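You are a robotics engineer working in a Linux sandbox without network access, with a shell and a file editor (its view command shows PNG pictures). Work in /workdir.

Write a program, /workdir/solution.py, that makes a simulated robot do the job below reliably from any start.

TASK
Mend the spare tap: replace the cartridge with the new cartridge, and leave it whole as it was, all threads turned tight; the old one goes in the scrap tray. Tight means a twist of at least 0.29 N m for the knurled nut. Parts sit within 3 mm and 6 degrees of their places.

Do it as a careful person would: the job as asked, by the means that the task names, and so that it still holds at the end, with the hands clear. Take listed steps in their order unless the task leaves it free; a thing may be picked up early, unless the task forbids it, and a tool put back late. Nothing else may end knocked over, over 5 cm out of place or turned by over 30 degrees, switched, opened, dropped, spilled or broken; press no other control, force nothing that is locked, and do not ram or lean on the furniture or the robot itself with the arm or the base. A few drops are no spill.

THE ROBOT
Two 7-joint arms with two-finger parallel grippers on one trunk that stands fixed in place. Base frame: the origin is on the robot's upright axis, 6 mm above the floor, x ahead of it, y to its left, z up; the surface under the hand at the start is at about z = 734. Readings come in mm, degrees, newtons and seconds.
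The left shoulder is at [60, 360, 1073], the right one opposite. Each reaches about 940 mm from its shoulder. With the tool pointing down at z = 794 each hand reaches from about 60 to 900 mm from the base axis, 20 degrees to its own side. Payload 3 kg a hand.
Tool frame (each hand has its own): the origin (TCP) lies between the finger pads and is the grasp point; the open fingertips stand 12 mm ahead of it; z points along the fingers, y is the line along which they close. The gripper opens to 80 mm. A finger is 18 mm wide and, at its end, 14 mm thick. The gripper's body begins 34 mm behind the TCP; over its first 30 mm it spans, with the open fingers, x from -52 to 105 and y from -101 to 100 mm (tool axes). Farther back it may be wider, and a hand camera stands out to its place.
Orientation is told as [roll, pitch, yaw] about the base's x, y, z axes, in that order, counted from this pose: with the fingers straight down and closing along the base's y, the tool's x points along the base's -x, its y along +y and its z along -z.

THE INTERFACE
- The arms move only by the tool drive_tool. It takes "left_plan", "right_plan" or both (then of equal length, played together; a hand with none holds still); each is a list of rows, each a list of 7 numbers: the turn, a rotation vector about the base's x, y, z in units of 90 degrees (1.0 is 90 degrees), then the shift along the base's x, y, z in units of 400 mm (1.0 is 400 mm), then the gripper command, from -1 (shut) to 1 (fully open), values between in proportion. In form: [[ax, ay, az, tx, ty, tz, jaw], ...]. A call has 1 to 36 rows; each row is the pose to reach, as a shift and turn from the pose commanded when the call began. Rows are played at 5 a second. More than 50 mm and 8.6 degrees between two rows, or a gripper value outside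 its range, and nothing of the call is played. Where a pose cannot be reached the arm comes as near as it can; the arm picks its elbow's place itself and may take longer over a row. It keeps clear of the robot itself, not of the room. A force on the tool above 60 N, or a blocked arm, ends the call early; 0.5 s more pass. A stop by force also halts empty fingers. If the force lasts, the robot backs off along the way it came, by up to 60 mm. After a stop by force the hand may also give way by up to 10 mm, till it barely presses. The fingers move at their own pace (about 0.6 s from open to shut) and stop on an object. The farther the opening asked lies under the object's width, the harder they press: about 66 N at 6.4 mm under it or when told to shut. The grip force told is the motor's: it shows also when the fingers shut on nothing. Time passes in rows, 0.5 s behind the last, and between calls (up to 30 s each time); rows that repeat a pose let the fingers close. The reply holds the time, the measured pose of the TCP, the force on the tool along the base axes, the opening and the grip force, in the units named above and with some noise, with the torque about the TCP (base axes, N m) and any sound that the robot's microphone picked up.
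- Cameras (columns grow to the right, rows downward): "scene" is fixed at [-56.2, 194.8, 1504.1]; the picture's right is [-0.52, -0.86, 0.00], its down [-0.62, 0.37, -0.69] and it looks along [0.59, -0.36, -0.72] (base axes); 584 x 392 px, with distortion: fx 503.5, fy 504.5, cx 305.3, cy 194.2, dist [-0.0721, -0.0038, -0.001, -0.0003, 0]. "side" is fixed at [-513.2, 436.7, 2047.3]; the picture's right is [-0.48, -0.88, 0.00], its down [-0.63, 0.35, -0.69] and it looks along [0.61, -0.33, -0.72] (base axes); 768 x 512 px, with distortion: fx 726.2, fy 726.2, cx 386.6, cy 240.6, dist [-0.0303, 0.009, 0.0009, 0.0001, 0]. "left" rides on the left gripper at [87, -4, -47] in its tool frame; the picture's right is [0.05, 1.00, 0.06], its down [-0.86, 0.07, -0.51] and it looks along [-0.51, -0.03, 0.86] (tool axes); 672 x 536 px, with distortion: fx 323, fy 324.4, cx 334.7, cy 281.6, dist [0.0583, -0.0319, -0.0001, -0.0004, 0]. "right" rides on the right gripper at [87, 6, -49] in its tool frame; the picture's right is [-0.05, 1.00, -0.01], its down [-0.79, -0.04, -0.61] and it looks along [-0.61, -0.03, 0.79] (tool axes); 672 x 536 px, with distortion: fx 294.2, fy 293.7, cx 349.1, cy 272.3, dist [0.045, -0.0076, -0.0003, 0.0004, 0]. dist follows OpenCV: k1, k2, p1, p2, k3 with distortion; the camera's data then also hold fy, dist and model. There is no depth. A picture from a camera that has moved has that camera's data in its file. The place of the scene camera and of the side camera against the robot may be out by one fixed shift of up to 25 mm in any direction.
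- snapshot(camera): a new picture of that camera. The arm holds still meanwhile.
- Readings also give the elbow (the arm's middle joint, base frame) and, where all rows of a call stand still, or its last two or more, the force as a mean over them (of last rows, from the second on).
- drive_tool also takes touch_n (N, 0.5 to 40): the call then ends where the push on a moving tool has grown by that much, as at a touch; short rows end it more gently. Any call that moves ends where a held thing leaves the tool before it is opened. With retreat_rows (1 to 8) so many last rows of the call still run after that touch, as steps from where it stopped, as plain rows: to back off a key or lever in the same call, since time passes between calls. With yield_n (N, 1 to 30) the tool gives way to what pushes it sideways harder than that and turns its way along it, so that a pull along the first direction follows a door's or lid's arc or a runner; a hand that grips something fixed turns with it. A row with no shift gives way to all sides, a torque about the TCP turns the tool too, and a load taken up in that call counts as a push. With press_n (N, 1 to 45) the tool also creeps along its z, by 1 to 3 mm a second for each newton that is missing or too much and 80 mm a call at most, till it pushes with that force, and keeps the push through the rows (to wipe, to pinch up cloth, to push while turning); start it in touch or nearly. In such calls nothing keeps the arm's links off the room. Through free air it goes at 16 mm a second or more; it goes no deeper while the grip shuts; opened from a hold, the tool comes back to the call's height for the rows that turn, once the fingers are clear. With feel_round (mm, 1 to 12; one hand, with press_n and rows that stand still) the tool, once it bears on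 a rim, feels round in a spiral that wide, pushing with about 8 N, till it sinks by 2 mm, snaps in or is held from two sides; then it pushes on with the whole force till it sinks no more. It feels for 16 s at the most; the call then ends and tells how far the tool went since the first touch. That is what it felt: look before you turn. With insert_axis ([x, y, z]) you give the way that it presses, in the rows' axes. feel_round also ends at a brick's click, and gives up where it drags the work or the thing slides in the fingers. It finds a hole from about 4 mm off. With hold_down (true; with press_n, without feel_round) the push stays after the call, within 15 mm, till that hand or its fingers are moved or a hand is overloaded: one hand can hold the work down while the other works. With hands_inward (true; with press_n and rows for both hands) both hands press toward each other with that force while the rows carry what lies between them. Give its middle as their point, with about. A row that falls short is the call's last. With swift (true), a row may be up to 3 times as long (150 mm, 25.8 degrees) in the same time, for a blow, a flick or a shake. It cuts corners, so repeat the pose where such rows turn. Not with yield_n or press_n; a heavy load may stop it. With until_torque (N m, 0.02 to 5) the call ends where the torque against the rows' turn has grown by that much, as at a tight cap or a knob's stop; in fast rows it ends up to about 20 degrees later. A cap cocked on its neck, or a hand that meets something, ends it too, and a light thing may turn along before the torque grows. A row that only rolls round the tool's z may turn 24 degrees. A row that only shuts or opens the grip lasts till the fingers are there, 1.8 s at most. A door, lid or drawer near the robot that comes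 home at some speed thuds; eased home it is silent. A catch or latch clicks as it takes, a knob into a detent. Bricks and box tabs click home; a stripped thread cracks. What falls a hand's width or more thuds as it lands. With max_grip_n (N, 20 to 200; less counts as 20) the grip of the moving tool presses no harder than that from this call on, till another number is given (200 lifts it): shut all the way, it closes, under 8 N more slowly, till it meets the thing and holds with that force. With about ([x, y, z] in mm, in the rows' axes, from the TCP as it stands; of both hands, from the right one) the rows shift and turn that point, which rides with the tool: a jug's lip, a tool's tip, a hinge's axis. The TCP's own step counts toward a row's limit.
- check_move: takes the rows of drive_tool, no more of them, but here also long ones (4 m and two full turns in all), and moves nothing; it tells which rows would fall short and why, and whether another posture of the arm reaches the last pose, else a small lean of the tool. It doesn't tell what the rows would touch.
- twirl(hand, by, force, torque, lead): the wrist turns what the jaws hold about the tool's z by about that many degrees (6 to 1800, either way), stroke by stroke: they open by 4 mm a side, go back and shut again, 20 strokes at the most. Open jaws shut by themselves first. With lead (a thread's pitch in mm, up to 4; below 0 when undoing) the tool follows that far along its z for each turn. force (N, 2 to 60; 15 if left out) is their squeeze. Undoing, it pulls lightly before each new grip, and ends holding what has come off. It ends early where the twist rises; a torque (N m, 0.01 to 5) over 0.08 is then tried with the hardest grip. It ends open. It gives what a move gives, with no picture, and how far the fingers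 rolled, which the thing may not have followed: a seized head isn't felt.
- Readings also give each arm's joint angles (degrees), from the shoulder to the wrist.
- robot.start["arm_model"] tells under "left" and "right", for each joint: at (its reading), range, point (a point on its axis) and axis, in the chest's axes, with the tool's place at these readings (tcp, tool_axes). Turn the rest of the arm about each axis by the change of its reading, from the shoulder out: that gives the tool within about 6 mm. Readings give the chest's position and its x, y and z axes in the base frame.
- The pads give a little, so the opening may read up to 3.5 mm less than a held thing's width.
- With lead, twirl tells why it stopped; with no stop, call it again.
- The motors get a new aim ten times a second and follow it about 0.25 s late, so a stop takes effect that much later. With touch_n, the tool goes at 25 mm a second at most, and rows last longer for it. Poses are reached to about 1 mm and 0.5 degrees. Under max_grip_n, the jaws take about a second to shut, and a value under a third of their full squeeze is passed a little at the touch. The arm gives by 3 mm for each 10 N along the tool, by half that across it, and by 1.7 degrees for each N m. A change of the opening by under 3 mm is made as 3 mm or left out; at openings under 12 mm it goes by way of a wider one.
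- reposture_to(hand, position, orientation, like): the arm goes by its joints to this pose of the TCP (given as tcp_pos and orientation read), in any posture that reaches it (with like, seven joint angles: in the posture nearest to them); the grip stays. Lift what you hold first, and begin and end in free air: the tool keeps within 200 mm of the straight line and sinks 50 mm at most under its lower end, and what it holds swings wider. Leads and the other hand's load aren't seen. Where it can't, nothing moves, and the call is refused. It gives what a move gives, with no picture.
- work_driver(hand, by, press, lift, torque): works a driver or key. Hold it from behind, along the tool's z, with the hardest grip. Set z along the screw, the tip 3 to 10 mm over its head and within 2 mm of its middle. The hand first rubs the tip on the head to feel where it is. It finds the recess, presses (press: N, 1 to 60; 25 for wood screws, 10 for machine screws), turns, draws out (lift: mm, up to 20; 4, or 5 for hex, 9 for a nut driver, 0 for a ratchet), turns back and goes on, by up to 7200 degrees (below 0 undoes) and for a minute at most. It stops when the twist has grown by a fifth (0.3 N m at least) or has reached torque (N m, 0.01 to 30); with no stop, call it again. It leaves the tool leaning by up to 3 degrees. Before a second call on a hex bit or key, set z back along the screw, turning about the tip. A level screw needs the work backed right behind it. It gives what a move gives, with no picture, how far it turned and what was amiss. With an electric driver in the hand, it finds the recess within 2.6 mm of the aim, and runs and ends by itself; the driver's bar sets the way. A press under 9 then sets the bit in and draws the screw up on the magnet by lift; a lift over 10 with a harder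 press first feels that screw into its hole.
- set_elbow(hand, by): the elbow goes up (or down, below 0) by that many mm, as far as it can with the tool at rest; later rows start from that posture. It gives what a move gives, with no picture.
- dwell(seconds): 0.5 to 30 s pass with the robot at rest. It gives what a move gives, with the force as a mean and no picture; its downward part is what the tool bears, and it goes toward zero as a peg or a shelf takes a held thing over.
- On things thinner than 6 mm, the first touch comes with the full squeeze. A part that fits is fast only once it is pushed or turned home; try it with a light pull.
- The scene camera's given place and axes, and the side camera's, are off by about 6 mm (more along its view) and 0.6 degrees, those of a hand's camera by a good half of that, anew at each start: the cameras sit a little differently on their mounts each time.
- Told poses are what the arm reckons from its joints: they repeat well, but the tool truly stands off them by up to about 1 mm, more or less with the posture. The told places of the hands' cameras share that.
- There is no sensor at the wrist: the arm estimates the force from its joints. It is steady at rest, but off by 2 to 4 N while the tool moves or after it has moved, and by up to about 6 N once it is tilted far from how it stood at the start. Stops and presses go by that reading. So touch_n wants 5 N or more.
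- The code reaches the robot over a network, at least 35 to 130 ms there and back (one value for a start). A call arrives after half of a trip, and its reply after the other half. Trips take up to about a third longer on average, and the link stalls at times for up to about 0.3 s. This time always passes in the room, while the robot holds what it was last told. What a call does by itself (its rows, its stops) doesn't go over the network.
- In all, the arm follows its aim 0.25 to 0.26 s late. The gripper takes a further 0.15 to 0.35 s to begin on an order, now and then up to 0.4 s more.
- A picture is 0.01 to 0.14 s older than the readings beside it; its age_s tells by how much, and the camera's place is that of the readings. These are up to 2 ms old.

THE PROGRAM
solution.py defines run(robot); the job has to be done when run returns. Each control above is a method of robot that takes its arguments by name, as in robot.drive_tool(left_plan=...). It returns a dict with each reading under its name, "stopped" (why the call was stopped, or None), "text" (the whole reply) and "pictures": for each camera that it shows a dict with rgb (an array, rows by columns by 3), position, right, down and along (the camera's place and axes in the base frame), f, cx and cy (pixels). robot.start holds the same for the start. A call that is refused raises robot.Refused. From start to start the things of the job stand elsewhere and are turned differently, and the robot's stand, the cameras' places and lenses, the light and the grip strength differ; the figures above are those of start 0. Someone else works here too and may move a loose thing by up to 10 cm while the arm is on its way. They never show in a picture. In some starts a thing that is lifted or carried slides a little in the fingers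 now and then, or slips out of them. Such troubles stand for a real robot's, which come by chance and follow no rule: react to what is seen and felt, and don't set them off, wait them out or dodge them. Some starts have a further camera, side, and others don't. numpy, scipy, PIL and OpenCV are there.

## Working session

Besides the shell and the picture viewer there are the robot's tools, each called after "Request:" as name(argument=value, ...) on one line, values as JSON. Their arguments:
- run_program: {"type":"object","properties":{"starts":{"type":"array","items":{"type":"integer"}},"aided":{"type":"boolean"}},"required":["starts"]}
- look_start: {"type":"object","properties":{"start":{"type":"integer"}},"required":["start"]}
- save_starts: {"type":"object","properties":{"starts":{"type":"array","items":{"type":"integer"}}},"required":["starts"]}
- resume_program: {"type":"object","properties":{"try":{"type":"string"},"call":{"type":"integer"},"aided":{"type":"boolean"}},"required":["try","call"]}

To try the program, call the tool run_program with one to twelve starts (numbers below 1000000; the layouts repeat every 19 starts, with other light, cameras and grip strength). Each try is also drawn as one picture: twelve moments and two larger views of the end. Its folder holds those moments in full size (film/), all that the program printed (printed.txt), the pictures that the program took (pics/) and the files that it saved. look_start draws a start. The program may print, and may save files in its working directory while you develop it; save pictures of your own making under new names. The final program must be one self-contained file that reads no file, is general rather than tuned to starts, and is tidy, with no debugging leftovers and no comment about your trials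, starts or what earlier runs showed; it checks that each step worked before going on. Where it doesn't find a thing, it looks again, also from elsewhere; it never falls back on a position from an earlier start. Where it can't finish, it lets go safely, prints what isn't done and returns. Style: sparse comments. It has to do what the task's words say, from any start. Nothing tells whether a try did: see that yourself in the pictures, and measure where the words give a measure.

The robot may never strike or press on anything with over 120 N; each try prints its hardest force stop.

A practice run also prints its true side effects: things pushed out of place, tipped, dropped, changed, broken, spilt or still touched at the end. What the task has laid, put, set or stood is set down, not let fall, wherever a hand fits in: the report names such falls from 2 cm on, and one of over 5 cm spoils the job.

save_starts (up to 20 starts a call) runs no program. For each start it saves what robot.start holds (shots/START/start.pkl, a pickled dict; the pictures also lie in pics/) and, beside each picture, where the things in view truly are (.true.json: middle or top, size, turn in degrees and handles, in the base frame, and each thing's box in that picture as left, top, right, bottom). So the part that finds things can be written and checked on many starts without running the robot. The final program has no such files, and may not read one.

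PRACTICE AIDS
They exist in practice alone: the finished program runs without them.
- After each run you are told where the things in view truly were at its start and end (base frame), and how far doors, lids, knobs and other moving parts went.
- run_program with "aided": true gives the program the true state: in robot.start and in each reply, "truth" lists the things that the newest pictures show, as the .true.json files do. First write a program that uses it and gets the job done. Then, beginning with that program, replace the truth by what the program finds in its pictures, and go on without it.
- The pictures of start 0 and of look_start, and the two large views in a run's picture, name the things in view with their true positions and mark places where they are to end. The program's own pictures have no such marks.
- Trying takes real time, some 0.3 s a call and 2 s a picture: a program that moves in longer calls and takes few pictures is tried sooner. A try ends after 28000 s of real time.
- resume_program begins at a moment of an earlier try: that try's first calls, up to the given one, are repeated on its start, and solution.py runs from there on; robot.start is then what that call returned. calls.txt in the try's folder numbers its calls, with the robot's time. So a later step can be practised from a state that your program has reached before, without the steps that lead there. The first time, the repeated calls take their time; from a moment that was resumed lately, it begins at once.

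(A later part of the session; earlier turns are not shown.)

```bash
cd /workdir; sed -n '205,214p' runs/012_start6/log.txt | cut -c1-230; echo; sed -n '103,107p' runs/012_start11/log.txt | cut -c1-260; echo;  sed -n '179,183p' runs/012_start9/log.txt | cut -c1-260; echo; sed -n '169,172p' runs/012_start13/log.txt | cut -c1-200;  grep -h " insert " runs/012_start{4,11}/log.txt | cut -c1-130
```

```text
201 l doup t=350.3 p=[456.6, -40.1, 866.6] e=[0.0, 0.0, 0.0] o=[-0.1, 0.2, -153.7] F=[0.2, 0.1, -0.9] Tz=-0.12 w=49.6 g=45 stopped in row 28 (left hand): the torque grew by the amount asked; the commanded pose is  knurled nut:[457
202 l snug t=351.5 p=[456.6, -40.1, 866.6] e=[0.0, 0.0, 0.0] o=[-0.1, 0.2, -154.8] F=[-0.5, -1.0, -1.2] Tz=0.24 w=49.6 g=45 knurled nut:[457, -40, 849] y-118 t0
203 l snug t=352.6 p=[456.6, -40.1, 866.6] e=[0.0, 0.0, 0.0] o=[-0.1, 0.2, -156.1] F=[0.6, 1.0, -0.4] Tz=0.31 w=49.6 g=45 knurled nut:[457, -40, 849] y-120 t0
204 l snug t=353.8 p=[456.6, -40.1, 866.6] e=[0.0, 0.0, 0.0] o=[-0.1, 0.2, -157.6] F=[1.0, 1.1, 0.1] Tz=0.24 w=49.6 g=45 knurled nut:[457, -40, 849] y-121 t0
205 l snug t=355.0 p=[456.6, -40.1, 866.6] e=[0.0, 0.0, 0.0] o=[-0.1, 0.2, -157.7] F=[-0.9, -1.7, -0.4] Tz=1.15 w=49.6 g=45
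206 l  t=356.6 p=[456.0, -40.5, 866.6] e=[-0.6, -0.4, 0.0] o=[-0.1, 0.2, -159.8] F=[-1.4, 0.0, -0.8] Tz=0.0 w=65.6 g=0
207 l  t=358.2 p=[455.8, -40.4, 911.4] e=[-0.8, -0.3, 0.5] o=[-0.1, 0.2, -159.8] F=[-0.3, 0.2, -0.7] Tz=-0.09 w=65.6 g=0
208 l  t=363.1 p=[455.2, -40.7, 910.7] e=[0.0, 0.0, 0.0] o=[-0.3, 0.2, 60.5] F=[-0.8, -0.8, -1.9] Tz=-0.03 w=65.6 g=0 left hand out of reach, approached as far as the arm can: row 19 (row 19: joint 2, 7 at it
209 look nut_back
210 l  t=364.0 p=[455.2, -40.5, 943.3] e=[0.0, 0.2, 0.3] o=[-0.2, 0.2, 60.6] F=[-0.5, -0.7, -1.4] Tz=-0.06 w=65.6 g=0

100 l lower t=178.8 p=[402.4, 209.1, 779.0] e=[0.6, -0.7, -0.9] o=[0.2, 0.0, 4.1] F=[1.8, -3.3, -0.6] Tz=0.1 w=45.6 g=67 knurled nut:[403, 209, 768] y-148 t0
101 l set t=180.9 p=[401.9, 209.3, 767.1] e=[0.1, -0.5, 0.0] o=[0.2, 0.0, 4.1] F=[-0.3, -2.6, -0.5] Tz=0.06 w=45.6 g=67 stopped in row 7 (left hand): the force on the tool changed by as much as was asked; the c knurled nut:[403, 209, 756] y-149 t0
102 l  t=182.4 p=[402.1, 209.3, 766.9] e=[0.3, -0.5, -0.2] o=[0.2, 0.0, 4.1] F=[0.0, -2.0, 1.1] Tz=0.05 w=65.6 g=0 knurled nut:[402, 210, 748] y-149 t0
103 l  t=183.8 p=[402.1, 209.2, 811.5] e=[0.3, -0.6, -0.6] o=[0.2, 0.0, 4.1] F=[-0.2, -0.4, -0.4] Tz=-0.03 w=65.6 g=0
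104 look nut_parked

175 look ring_held
176 l insert t=287.2 p=[550.9, 84.2, 871.9] e=[-0.1, 0.2, 0.0] o=[0.1, 0.0, 1.0] F=[0.3, 2.7, -1.9] Tz=0.04 w=35.5 g=31 stopped in row 17 (left hand): the force on the tool changed by as much as was asked; the  thrust ring:[552, 84, 864] y-89 t0
177 l  t=288.8 p=[551.0, 84.0, 872.0] e=[0.0, 0.0, 0.1] o=[0.0, 0.0, 1.0] F=[0.2, 2.5, -1.2] Tz=0.06 w=53.6 g=0 thrust ring:[551, 84, 853] y-89 t0
178 l  t=290.1 p=[550.8, 83.8, 906.3] e=[-0.2, -0.2, 0.4] o=[0.0, 0.0, 1.0] F=[-0.2, 2.0, -0.2] Tz=-0.09 w=53.6 g=0
179 look ring_back

165 look ring_near
166 l  t=261.3 p=[381.1, 288.6, 791.0] e=[0.1, 0.6, -0.3] o=[0.1, 0.1, 4.8] F=[1.0, 0.3, -0.2] Tz=-0.07 w=55.1 g=0
167 l  t=263.1 p=[381.3, 288.5, 746.9] e=[0.0, 0.0, 0.0] o=[0.1, 0.1, 4.8] F=[2.5, 1.4, 1.6] Tz=-0.27 w=55.1 g=0 stops so far: 1, the hardest at 60 N stopped in row 6 (left hand): the force on the too
168 l  t=265.5 p=[381.3, 288.5, 746.9] e=[0.0, 0.0, 0.0] o=[0.1, 0.1, 4.8] F=[2.3, 1.3, 1.7] Tz=-0.26 w=31.4 g=26 stops so far: 1, the hardest at 60 N
160 l insert t=260.8 p=[484.0, 20.0, 868.5] e=[0.0, 0.0, 7.7] o=[0.2, 0.1, -3.0] F=[-4.7, 4.8, 17.2] Tz=0.11 w=8.8 g=54 new cartri
176 l insert t=283.3 p=[485.0, 20.0, 853.7] e=[1.0, 0.0, 0.0] o=[0.1, 0.0, -3.0] F=[0.2, 0.7, 0.5] Tz=0.15 w=32.5 g=26 stopped in 
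192 l insert t=305.2 p=[484.1, 19.6, 856.2] e=[0.1, -0.4, 0.0] o=[0.1, -0.2, 57.0] F=[-1.3, -0.3, 0.0] Tz=0.11 w=45.2 g=54 stopped
233 l insert t=419.3 p=[483.8, 20.0, 853.5] e=[-0.2, 0.0, 0.0] o=[0.3, 0.3, -2.4] F=[-2.6, 2.1, 2.9] Tz=0.06 w=51.0 g=54 stopped i
249 l insert t=438.6 p=[484.3, 20.0, 881.7] e=[0.3, 0.0, 0.0] o=[0.3, 0.1, -2.5] F=[-0.5, 0.0, 4.4] Tz=0.01 w=39.2 g=54 stopped in
157 l insert t=252.7 p=[500.0, -34.4, 860.0] e=[1.0, -0.4, 7.2] o=[0.1, 0.1, 3.8] F=[-4.0, 4.0, 20.2] Tz=0.24 w=8.4 g=67 new cartr
173 l insert t=275.9 p=[499.1, -34.7, 845.3] e=[0.1, -0.7, 0.0] o=[0.0, 0.0, 3.9] F=[-0.1, -0.3, 2.9] Tz=0.2 w=32.4 g=26 stopped i
189 l insert t=299.5 p=[499.1, -34.1, 852.4] e=[0.1, -0.1, 0.0] o=[0.0, 0.0, 57.9] F=[0.3, -1.2, 3.3] Tz=0.17 w=44.8 g=66 stopped 
231 l insert t=414.5 p=[499.3, -34.1, 844.4] e=[0.3, -0.1, 0.0] o=[0.1, -0.1, 4.4] F=[-2.2, 0.7, 1.6] Tz=0.14 w=50.8 g=68 heard: s
247 l insert t=433.9 p=[499.5, -34.3, 873.4] e=[0.5, -0.3, 14.6] o=[-0.2, -0.4, 4.5] F=[-9.8, 4.2, 36.3] Tz=0.07 w=38.8 g=67 mixer
```

```bash
cd /workdir && ls && cat dev/hand.py && cat dev/a1.py
```

```text
dev
my
pics
runs
shots
solution.py
start0
import numpy as np, cv2, pickle
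from scipy.spatial.transform import Rotation as Rot

SHOULDER = {'left': np.array([60.0, 360.0]), 'right': np.array([60.0, -360.0])}

def log(*a):
    with open('log.txt', 'a') as f: f.write(' '.join(str(x) for x in a) + '\n')

def wrap(a, span=360.0):
    return (a + span / 2) % span - span / 2

def heading(deg):
    return np.array([np.cos(np.radians(deg)), np.sin(np.radians(deg))])

PARTS = ('mixer handle', 'cover dome', 'knurled nut', 'thrust ring', 'cartridge', 'new cartridge', 'scrap tray', 'spare tap leaflet', 'scrap')
TRUTH = {}
COUNT = [0]
def note(r):
    ch = []
    for t in r.get('truth') or []:
        if t['name'] in PARTS:
            o = TRUTH.get(t['name'])
            if 'centre' in t and (o is None or np.abs(np.r_[np.subtract(o['centre'], t['centre']), o['yaw'] - t['yaw'], o['tilt'] - t['tilt']]).max() > 0):
                ch.append(f"{t['name']}:{[int(v) for v in t['centre']]} y{t['yaw']:.0f} t{t['tilt']}")
            TRUTH[t['name']] = t
    return ch

class Hand:
    def __init__(s, robot, side):
        s.robot, s.side, s.reply = robot, side, robot.start
        s.aim, s.aim_yaw = s.pos, s.reply[side + '_orientation'][2]
        s.jaw = min(80.0, s.opening) if s.reply[side + '_grasp_force'] < 5 else 0.0
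    def read(s, n): return np.array(s.reply[s.side + '_' + n], float)
    pos = property(lambda s: s.read('tcp_pos'))
    force = property(lambda s: s.read('wrist_force'))
    twist = property(lambda s: s.read('ft_torque')[2])
    opening = property(lambda s: float(s.read('opening')))
    yaw = property(lambda s: s.aim_yaw + wrap(s.read('orientation')[2] - s.aim_yaw))
    def yaw_range(s, xy):
        d = np.asarray(xy)[:2] - SHOULDER[s.side]
        az = np.degrees(np.arctan2(d[1], d[0]))
        return (az - 195, az + 100) if s.side == 'left' else (az - 100, az + 195)
    def move(s, xy=None, z=None, yaw=None, jaw=None, step=40.0, turn=8.0, hold=0, tag='', **kw):
        goal = np.r_[s.aim[:2] if xy is None else np.asarray(xy, float)[:2], s.aim[2] if z is None else z]
        yaw = s.aim_yaw if yaw is None else yaw
        if jaw is not None: s.jaw = min(80.0, jaw)
        s.goal = goal, yaw
        while True:
            d, a = goal - s.aim, yaw - s.aim_yaw
            n = max(1, int(np.ceil(max(np.linalg.norm(d) / step, abs(a) / turn))))
            m = min(n, 36 - hold)
            fr = [(i + 1) / n for i in range(m)] + [1.0] * (hold if m == n else 0)
            rows = [[0.0, 0.0, float(a * f / 90), *map(float, d * f / 400), float(s.jaw / 40 - 1)] for f in fr]
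            s.reply = l = s.robot.drive_tool(**{s.side + '_plan': rows}, **kw)
            COUNT[0] += 1
            if l['stopped'] or 'out of reach' in l['text']:
                f = np.clip((s.pos - s.aim) @ d / max(d @ d, 1e-9), 0, 1)
                s.aim_yaw = s.yaw if abs(a) > 0.01 else s.aim_yaw
                s.aim = s.aim + f * d if "on the row's line" in l['text'] else s.pos
            else:
                s.aim, s.aim_yaw = s.aim + d * fr[-1], s.aim_yaw + a * fr[-1]
            h = s.side
            extra = [x[:90] for x in l['text'].split('\n') if not x.startswith(('time', 'left_', 'right_', 'chest', 'left joints', 'right joints'))]
            log(f"{COUNT[0]} {h[0]} {tag} t={l['time']} p={l[h+'_tcp_pos']} e={np.round(s.pos - s.aim, 1).tolist()} o={l[h+'_orientation']} F={l[h+'_wrist_force']} Tz={l[h+'_ft_torque'][2]} w={l[h+'_opening']} g={l[h+'_grasp_force']:.0f}", *extra, *note(l))
            if l['stopped'] or 'out of reach' in l['text']: return False
            if m == n: return True
    def look(s, name, cam=None):
        cam = cam or s.side
        r = s.robot.snapshot(camera=cam)
        COUNT[0] += 1
        log(COUNT[0], 'look', name, *note(r))
        p = dict(r['pictures'][cam]); q = dict(p); q.pop('rgb')
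        q.update(truth=dict(TRUTH), tcp=np.array(r.get(s.side + '_tcp_pos', s.pos)), ori=r.get(s.side + '_orientation', s.read('orientation')), opening=s.opening, call=COUNT[0], side=s.side)
        q['png'] = cv2.imencode('.png', p['rgb'][..., ::-1])[1]
        pickle.dump(q, open(f'{COUNT[0]:03d}_{name}.pkl', 'wb'))
        return p
def axis(name):
    t = TRUTH[name]; s = TRUTH['scale']
    off = {'mixer handle': 33.0, 'cartridge': 1.5, 'new cartridge': 1.5}.get(name, 0) * s
    return np.array(t['centre'][:2]) + off * heading(t['yaw'] + 90)

def run(robot):
    note(robot.start)
    L, R = Hand(robot, 'left'), Hand(robot, 'right')
    R.move(z=max(R.aim[2], 1110)); R.move([330, -540], 1150)
    L.move(z=max(L.aim[2], 1100))
    for y in (220, 60, -100):
        L.move([340, y], 1080, hold=2); L.look('survey')
    L.look('scene', 'scene')
    s = TRUTH['scale'] = TRUTH['mixer handle']['size'][1] / 107
    tap, ty = axis('cover dome'), TRUTH['cover dome']['yaw'] + 90
    z0 = TRUTH['mixer handle']['foot_top_z'][1] - 162 * s
    H = lambda h: z0 + h * s
    for yw, dz, du, dv in ((0, 90, 0, 0), (35, 25, 0, 0), (-55, 25, 0, 0), (-145, 25, 0, 0), (-90, 70, 0, 0), (0, 22, 0, 0)):
        L.move(tap, H(162) + dz, ty + yw, hold=2); L.look('cal')
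    L.move(jaw=0, hold=3); L.move(z=H(162) + 4, step=1.5, touch_n=6, tag='touchtop')
    L.move(z=H(162) + 25, jaw=60, hold=3)
    u, v = heading(ty), heading(ty + 90)
    spots = []; spots_tag = []
    def spot():
        obs = [(tap - u * k, 30) for k in (0, 40, 80, 120)] + [(axis('new cartridge'), 20)]
        lf = TRUTH['spare tap leaflet']; n = heading(lf['yaw'] + 90)
        best = None
        for a in range(-130, 30, 10):
            for b in list(range(140, 260, 10)) + [-140, -150]:
                p = tap + a * u + b * v
                c = min(np.hypot(max(abs((o - p) @ u + 26) - 78, 0), max(abs((o - p) @ v) - 100, 0)) - r for o, r in obs)
                c = min(c, (np.array(lf['centre'][:2]) - p) @ n - 96 - 70, np.linalg.norm(p - TRUTH['scrap']['top'][:2]) - 105)
                for q in spots + [q - 75 * u for q in spots[:1]]: c = min(c, max(abs((p - q) @ u) - 68, abs((p - q) @ v) - 85))
                sc = min(c, 10) * 100 - np.hypot(a, b)
                if best is None or sc > best[0]: best = sc, p
        spots.append(best[1]); log('spot', best)
        return best[1]
    def held(w):
        if abs(L.opening - w * s) > 4:
            goal, gyaw = L.goal
            name, gh = {40: ('mixer handle', 19 * s), 52: ('cover dome', 38 * s), 47: ('knurled nut', 29 * s), 34: ('thrust ring', 13.5), 9: ('new cartridge' if 'new' in spots_tag else 'cartridge', 67 * s)}[w]
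            L.move(z=max(L.aim[2], H(260)), jaw=80, hold=10); L.look('lost'); L.look('lost', 'scene')
            t = TRUTH[name]; print('LOST', name, L.reply['time'], t['centre'], t['tilt'])
            if t['tilt'] > 5 and not (w == 34 and t['tilt'] > 175) or len(spots_tag) > 5: raise SystemExit
            spots_tag.append('x')
            fetch(name, 'again', w, t['foot_top_z'][0] + gh, ty + wrap(t['yaw'] + 90 - ty) * (w in (40, 9)))
            L.move(z=H(220)); L.move(goal[:2], yaw=gyaw); L.move(z=goal[2], hold=1); held(w)
    def park(name, w, grip_h, foot, clear):
        held(w)
        L.move(z=H(clear) + grip_h - H(foot) + 10, hold=2, tag='lift'); L.look(name + '_up'); held(w)
        p = spot()
        L.move(p, yaw=ty, tag='carry'); held(w)
        zt = z0 + grip_h - H(foot)
        L.move(z=zt + 20, hold=1, tag='lower'); held(w)
        L.move(z=zt - 6, step=2.5, touch_n=6, tag='set')
        z = L.pos[2]
        L.move(jaw=w * s + 20, hold=2); L.move(z=z + 45, hold=2); L.look(name + '_parked'); L.move(z=H(162) + 25)
        return z
    def fetch(name, short, w, z, yaw, **kw):
        L.move(z=H(162) + 30); L.move(axis(name), yaw=yaw, jaw=min(80, w * s + 24), hold=2); L.look(short + '_far')
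        L.move(axis(name), z + 45, hold=2); L.look(short + '_near')
        L.move(axis(name), hold=1); L.move(z=z, hold=1, step=10); L.move(jaw=0, hold=4, **kw); L.look(short + '_got'); held(w)
    try:
        L.move(z=H(148), hold=1); L.move(jaw=0, hold=3); L.look('handle_ref')
        L.move(z=H(148) + 20, step=2, tag='pull')
        zh = park('handle', 40, H(148), 129, 145)
        L.move(tap, jaw=74); L.move(z=H(165), hold=2); L.look('dome_on')
        L.move(z=H(118), hold=1, step=10); L.move(jaw=0, hold=3); L.look('dome_ref')
        L.move(z=H(118) + 20, step=2, tag='pull')
        zd = park('dome', 52, H(118), 80, 145)
        zn = max(H(112), H(145) - 30)
        L.move(tap, jaw=66); L.move(z=H(160), hold=2); L.look('nut_on'); L.move(z=zn, hold=1, step=10)
        hi = min(L.yaw_range(tap)[1], ty + 60); lo = hi - 240
        pts = []
        for k in range(8):
            L.move(z=zn, yaw=lo, turn=8, hold=1); L.move(jaw=0, hold=3); z1 = L.pos[2]; L.move(z=zn + 2.5)
            for j in range(4):
                L.move(z=L.aim[2] + 0.25, yaw=L.aim_yaw + 60, tag='undo'); pts.append(L.pos[:2])
                if L.pos[2] > z1 + 0.25 * (j + 1) + 1.3: break
            else:
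                zn += 1; L.move(jaw=47 * s + 14, hold=2); continue
            break
        L.look('nut_ref'); L.move(z=L.aim[2] + 30, step=5)
        znp = park('nut', 47, zn, 87, 145)
        L.move(tap, jaw=54); L.move(z=H(160), hold=2); L.look('ring_on')
        zr = H(106) + 13.3
        L.move(z=zr, hold=1, step=10); L.move(jaw=0, hold=6, max_grip_n=30); L.look('ring_ref'); L.move(z=zr + 15, step=4)
        zrp = park('ring', 34, zr, 106, 145)
        L.move(tap, jaw=40, max_grip_n=200); L.move(z=H(165), hold=2); L.look('old_on')
        L.move(z=H(135), hold=1, step=10); L.move(jaw=0, hold=3); L.look('old_ref'); L.move(z=H(165), step=3, tag='pull'); held(9)
        L.move(z=H(185), hold=2); L.look('old_up'); held(9)
        L.move(TRUTH['scrap']['top'][:2], hold=2, tag='carry'); L.look('tray_far'); held(9)
        L.move(TRUTH['scrap']['top'][:2], H(67) + 45, hold=2); L.look('tray_near'); held(9)
        L.move(TRUTH['scrap']['top'][:2]); L.move(z=H(67) - 3, step=3, touch_n=6, tag='set'); L.move(jaw=40, hold=2); L.move(z=H(130), hold=2); L.look('tray_done'); L.move(z=H(190))
        L.move(tap, jaw=60); L.move(z=H(125), hold=2); L.look('empty')
        nc = axis('new cartridge'); ny = TRUTH['new cartridge']['yaw'] + 90
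        a, b = L.yaw_range(nc)
        for k in (0, -90, -180):
            g = a + (ny + k - a) % 360
            if g < b: break
        spots_tag.append('new'); fetch('new cartridge', 'new', 9, H(67), g)
        L.move(z=H(185), tag='lift'); held(9); L.move(tap, yaw=ty + k, tag='carry'); L.move(z=H(167), hold=2); L.look('new_held'); held(9)
        L.move(z=H(135) - 8, step=2, touch_n=25, tag='insert'); L.move(jaw=50, hold=2); L.move(z=H(165), yaw=ty, hold=2); L.look('new_on')
        fetch('thrust ring', 'ring', 34, zrp, ty, max_grip_n=30)
        L.move(z=H(145) + 28, tag='lift'); held(34); L.move(tap, hold=2, tag='carry'); L.look('ring_held'); held(34)
        L.move(z=zr - 4, step=3, touch_n=6, tag='insert'); L.move(jaw=54, hold=2, max_grip_n=200); L.move(z=H(160), hold=2); L.look('ring_back')
        fetch('knurled nut', 'nut', 47, znp, ty)
        L.move(z=H(145) + 15 + znp - z0, tag='lift'); held(47); L.move(tap, yaw=hi, hold=2, tag='carry'); L.look('nut_held'); held(47)
        L.move(z=H(83) + znp - z0, step=3, touch_n=8, tag='insert'); L.move(z=L.aim[2] - 2.5)
        for k in range(8):
            if not L.move(z=L.aim[2] - 1, yaw=lo, until_torque=0.6, tag='doup'): break
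            z1 = L.pos[2]
            L.move(jaw=47 * s + 14, hold=2); L.move(z=z1, yaw=hi, hold=1); L.move(jaw=0, hold=3)
        for k in range(20):
            L.move(yaw=L.aim_yaw - 1.5, hold=2, tag='snug')
            if L.twist > 0.9: break
        L.move(jaw=66, hold=2); L.move(z=H(160), step=10); L.move(yaw=ty, hold=2); L.look('nut_back')
        fetch('cover dome', 'dome', 52, zd, ty)
        L.move(z=H(145) + 15 + zd - z0, tag='lift'); held(52); L.move(tap, hold=2, tag='carry'); L.look('dome_held'); held(52)
        L.move(z=H(80) + zd - z0 - 16, step=3, touch_n=40, tag='insert'); L.move(jaw=74, hold=2); L.move(z=H(165), hold=2); L.look('dome_back')
        fetch('mixer handle', 'handle', 40, zh, TRUTH['mixer handle']['yaw'] + 90)
        L.move(z=H(145) + 15 + zh - z0, tag='lift'); held(40); L.move(tap, yaw=ty, hold=2, tag='carry'); L.look('handle_held'); held(40)
        L.move(z=H(129) + zh - z0 - 16, step=3, touch_n=40, tag='insert'); L.move(jaw=64, hold=2); L.move(z=H(162) + 22, hold=2); L.look('handle_back')
        L.move(z=H(300))
    except SystemExit:
        print('lost')
```

```bash
cd /workdir && ls runs runs/012_start1 && cat dev/mont.py && cat dev/events.py && du -sh runs
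```

```text
runs:
002_start0
003_start0
004_start0
005_start0
006_start0
007_start0
008_start0
009_start0
011_start1
011_start2
011_start3
012_start1
012_start10
012_start11
012_start12
012_start13
012_start2
012_start4
012_start5
012_start6
012_start7
012_start8
012_start9

runs/012_start1:
005_survey.pkl
007_survey.pkl
009_survey.pkl
010_scene.pkl
012_cal.pkl
014_cal.pkl
016_cal.pkl
018_cal.pkl
020_cal.pkl
022_cal.pkl
028_handle_ref.pkl
031_handle_up.pkl
037_handle_parked.pkl
041_dome_on.pkl
044_dome_ref.pkl
047_dome_up.pkl
053_dome_parked.pkl
057_nut_on.pkl
090_nut_ref.pkl
093_nut_up.pkl
099_nut_parked.pkl
103_ring_on.pkl
106_ring_ref.pkl
109_ring_up.pkl
115_ring_parked.pkl
119_old_on.pkl
122_old_ref.pkl
125_old_up.pkl
127_tray_far.pkl
129_tray_near.pkl
134_tray_done.pkl
138_empty.pkl
141_new_far.pkl
143_new_near.pkl
147_new_got.pkl
151_new_held.pkl
155_new_on.pkl
158_ring_far.pkl
160_ring_near.pkl
164_ring_got.pkl
167_ring_held.pkl
171_ring_back.pkl
174_nut_far.pkl
176_nut_near.pkl
180_nut_got.pkl
183_nut_held.pkl
209_nut_back.pkl
212_dome_far.pkl
214_dome_near.pkl
218_dome_got.pkl
221_dome_held.pkl
225_dome_back.pkl
228_handle_far.pkl
230_handle_near.pkl
234_handle_got.pkl
237_handle_held.pkl
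241_handle_back.pkl
calls.txt
film
film.png
log.txt
pics
printed.txt
solution.py
#!/usr/bin/env python3
"""mont.py out cols scale [crop l,t,r,b | -] [rot] files..."""
import sys, pickle, numpy as np, cv2
out, cols, sc, crop = sys.argv[1], int(sys.argv[2]), float(sys.argv[3]), sys.argv[4]
fs = sys.argv[5:]
flip = fs[0] == 'rot'
if flip: fs = fs[1:]
ims = []
for f in fs:
    im = pickle.load(open(f, 'rb'))['rgb'][..., ::-1] if f.endswith('pkl') else cv2.imread(f)
    if crop != '-':
        l, t, r, b = map(int, crop.split(',')); im = im[t:b, l:r]
    if flip: im = im[::-1, ::-1]
    im = cv2.resize(np.ascontiguousarray(im), None, fx=sc, fy=sc, interpolation=cv2.INTER_CUBIC if sc > 1 else cv2.INTER_AREA)
    cv2.putText(im, '/'.join(f.split('/')[-2:])[:-4][-24:], (3, 12), 0, 0.4, (0, 255, 255), 1)
    ims.append(im)
h = max(i.shape[0] for i in ims); w = max(i.shape[1] for i in ims)
W = np.zeros((h * ((len(ims) + cols - 1) // cols), w * cols, 3), np.uint8)
for i, im in enumerate(ims): W[i // cols * h:i // cols * h + im.shape[0], i % cols * w:i % cols * w + im.shape[1]] = im
cv2.imwrite(out, W)
#!/usr/bin/env python3
"""events.py run... : slides in hand, things that move untouched, stops (aided logs)"""
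import sys, re, numpy as np
pat = re.compile(r"(mixer handle|cover dome|knurled nut|thrust ring|new cartridge|cartridge|scrap tray|spare tap leaflet):\[([^]]*)\] y(-?\d+) t(\d+)")
for R in sys.argv[1:]:
    print('==', R); st = {}; rel = {}; p = None; g = 0
    for line in open(R + '/log.txt'):
        m = re.match(r"(\d+) (\w) (\S*) t=([\d.]+) p=\[([^]]*)\].* o=\[([^]]*)\].* w=([-\d.]+) g=(\d+)", line)
        if m:
            p = np.array(eval(m[5])); yaw = eval(m[6])[2]; g0, g = g, int(m[8]); tag = m[3]
            if 'left the tool' in line or 'thud' in line or 'reach' in line or ('stopped' in line and 'as much as' not in line and 'torque grew' not in line):
                print('  ', m[1], tag, m[4], p, line[m.end():].strip()[:70])
        for n, c, y, t in pat.findall(line):
            c = np.array(eval(c), float); y = int(y); t = int(t); o = st.get(n); st[n] = (c, y, t)
            if p is None or o is None: continue
            a = np.radians(yaw); d = c - p; d = np.array([d[0]*np.cos(a)+d[1]*np.sin(a), -d[0]*np.sin(a)+d[1]*np.cos(a), d[2]])
            if g > 10 and g0 > 10 and np.linalg.norm(d) < 45:
                r = rel.get(n); rel[n] = (d, (y - yaw + 180) % 360 - 180, t)
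                if r is not None and (np.abs(r[0] - d).max() > 1.6 or abs(r[2] - t) > 1) and np.linalg.norm(c - o[0]) > 2:
                    print('  ', line.split()[0], tag, 'SLIDE', n, np.round(d - r[0], 1), 'dyaw', round(rel[n][1] - r[1]), 'tilt', r[2], '->', t)
            else:
                rel.pop(n, None)
                if np.linalg.norm(c - o[0]) > 3.5 or abs(t - o[2]) > 3: print('  ', line.split()[0], tag, 'MOVED', n, o[0], '->', c, 'yaw', o[1], y, 'tilt', o[2], t, 'tcp', p)
        if g < 10: rel = {}
970M	runs
```

```bash
cd /workdir && cat > dev/mont.py <<'EOF'
#!/usr/bin/env python3
"""mont.py out cols scale [crop l,t,r,b | -] [rot] files..."""
import sys, pickle, numpy as np, cv2
out, cols, sc, crop = sys.argv[1], int(sys.argv[2]), float(sys.argv[3]), sys.argv[4]
fs = sys.argv[5:]
flip = fs[0] == 'rot'
if flip: fs = fs[1:]
ims = []
for f in fs:
    if f.endswith('pkl'):
        d = pickle.load(open(f, 'rb'))
        im = cv2.imdecode(d['png'], 1) if 'png' in d else d['rgb'][..., ::-1]
    else: im = cv2.imread(f)
    if crop != '-':
        l, t, r, b = map(int, crop.split(',')); im = im[t:b, l:r]
    if flip: im = im[::-1, ::-1]
    im = cv2.resize(np.ascontiguousarray(im), None, fx=sc, fy=sc, interpolation=cv2.INTER_CUBIC if sc > 1 else cv2.INTER_AREA)
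    cv2.putText(im, '/'.join(f.split('/')[-2:])[:-4][-28:], (3, 12), 0, 0.4, (0, 255, 255), 1)
    ims.append(im)
h = max(i.shape[0] for i in ims); w = max(i.shape[1] for i in ims)
W = np.zeros((h * ((len(ims) + cols - 1) // cols), w * cols, 3), np.uint8)
for i, im in enumerate(ims): W[i // cols * h:i // cols * h + im.shape[0], i % cols * w:i % cols * w + im.shape[1]] = im
cv2.imwrite(out, W)
EOF
R=runs/012_start1; python3 dev/mont.py my/m1.png 3 0.8 - rot $R/005_survey.pkl $R/007_survey.pkl $R/009_survey.pkl $R/012_cal.pkl $R/016_cal.pkl $R/022_cal.pkl
```

```text
(no output)
```

View /workdir/my/m1.png

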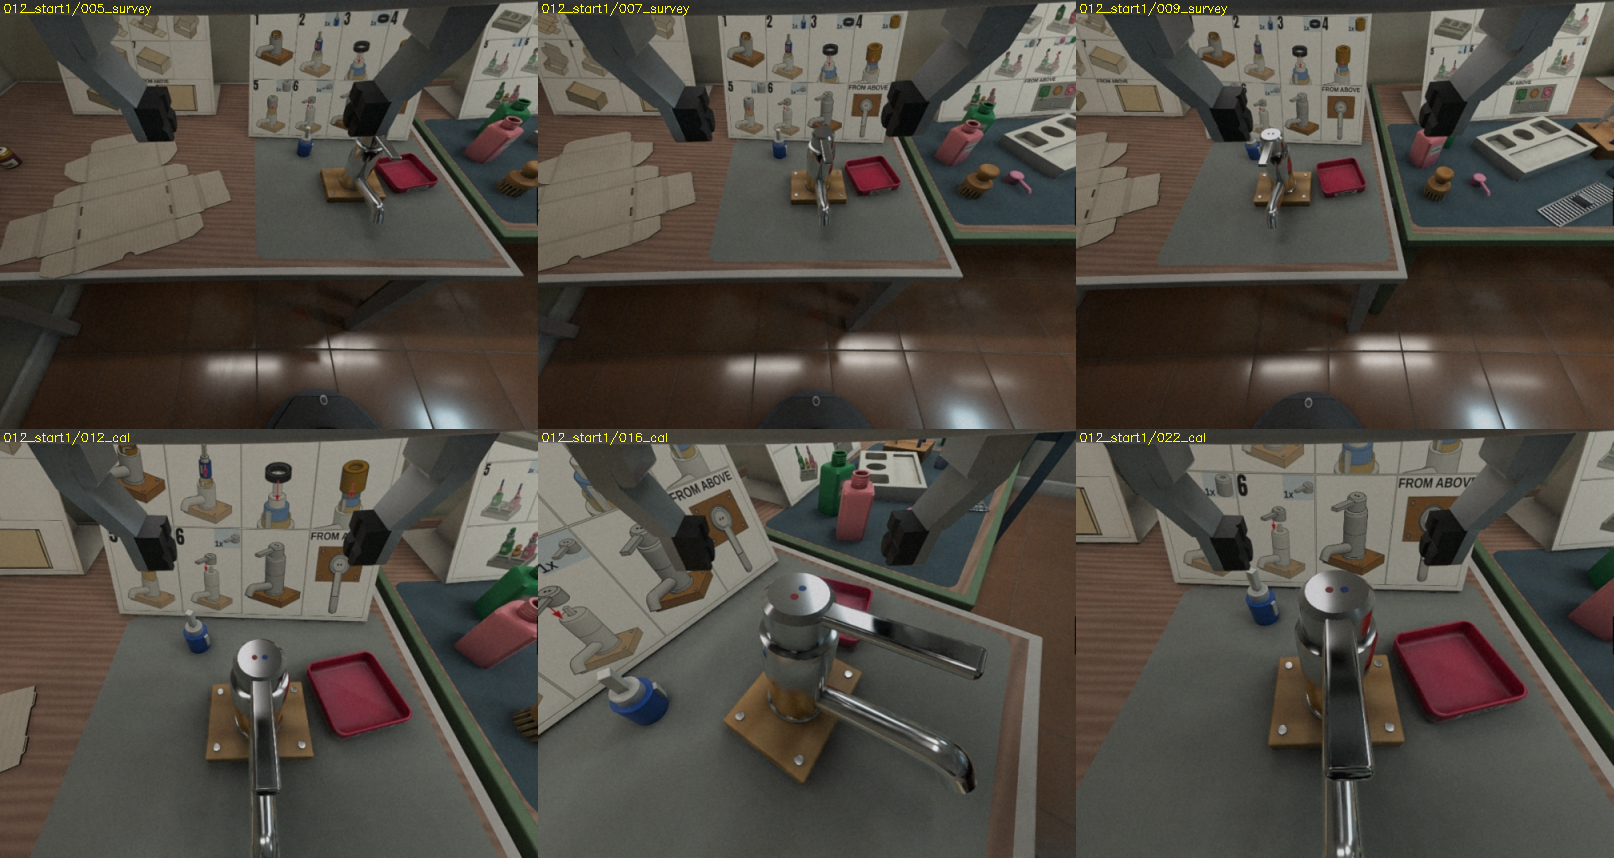

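```bash
cd /workdir && R=runs/012_start1; python3 dev/mont.py my/m1.png 6 1.0 200,210,470,500 rot $R/*_{ref,up,parked,on}.pkl $R/*empty.pkl;  python3 dev/mont.py my/m2.png 6 1.0 200,210,470,500 rot $R/*_{far,near,got,held,back}.pkl
```

```text
(no output)
```

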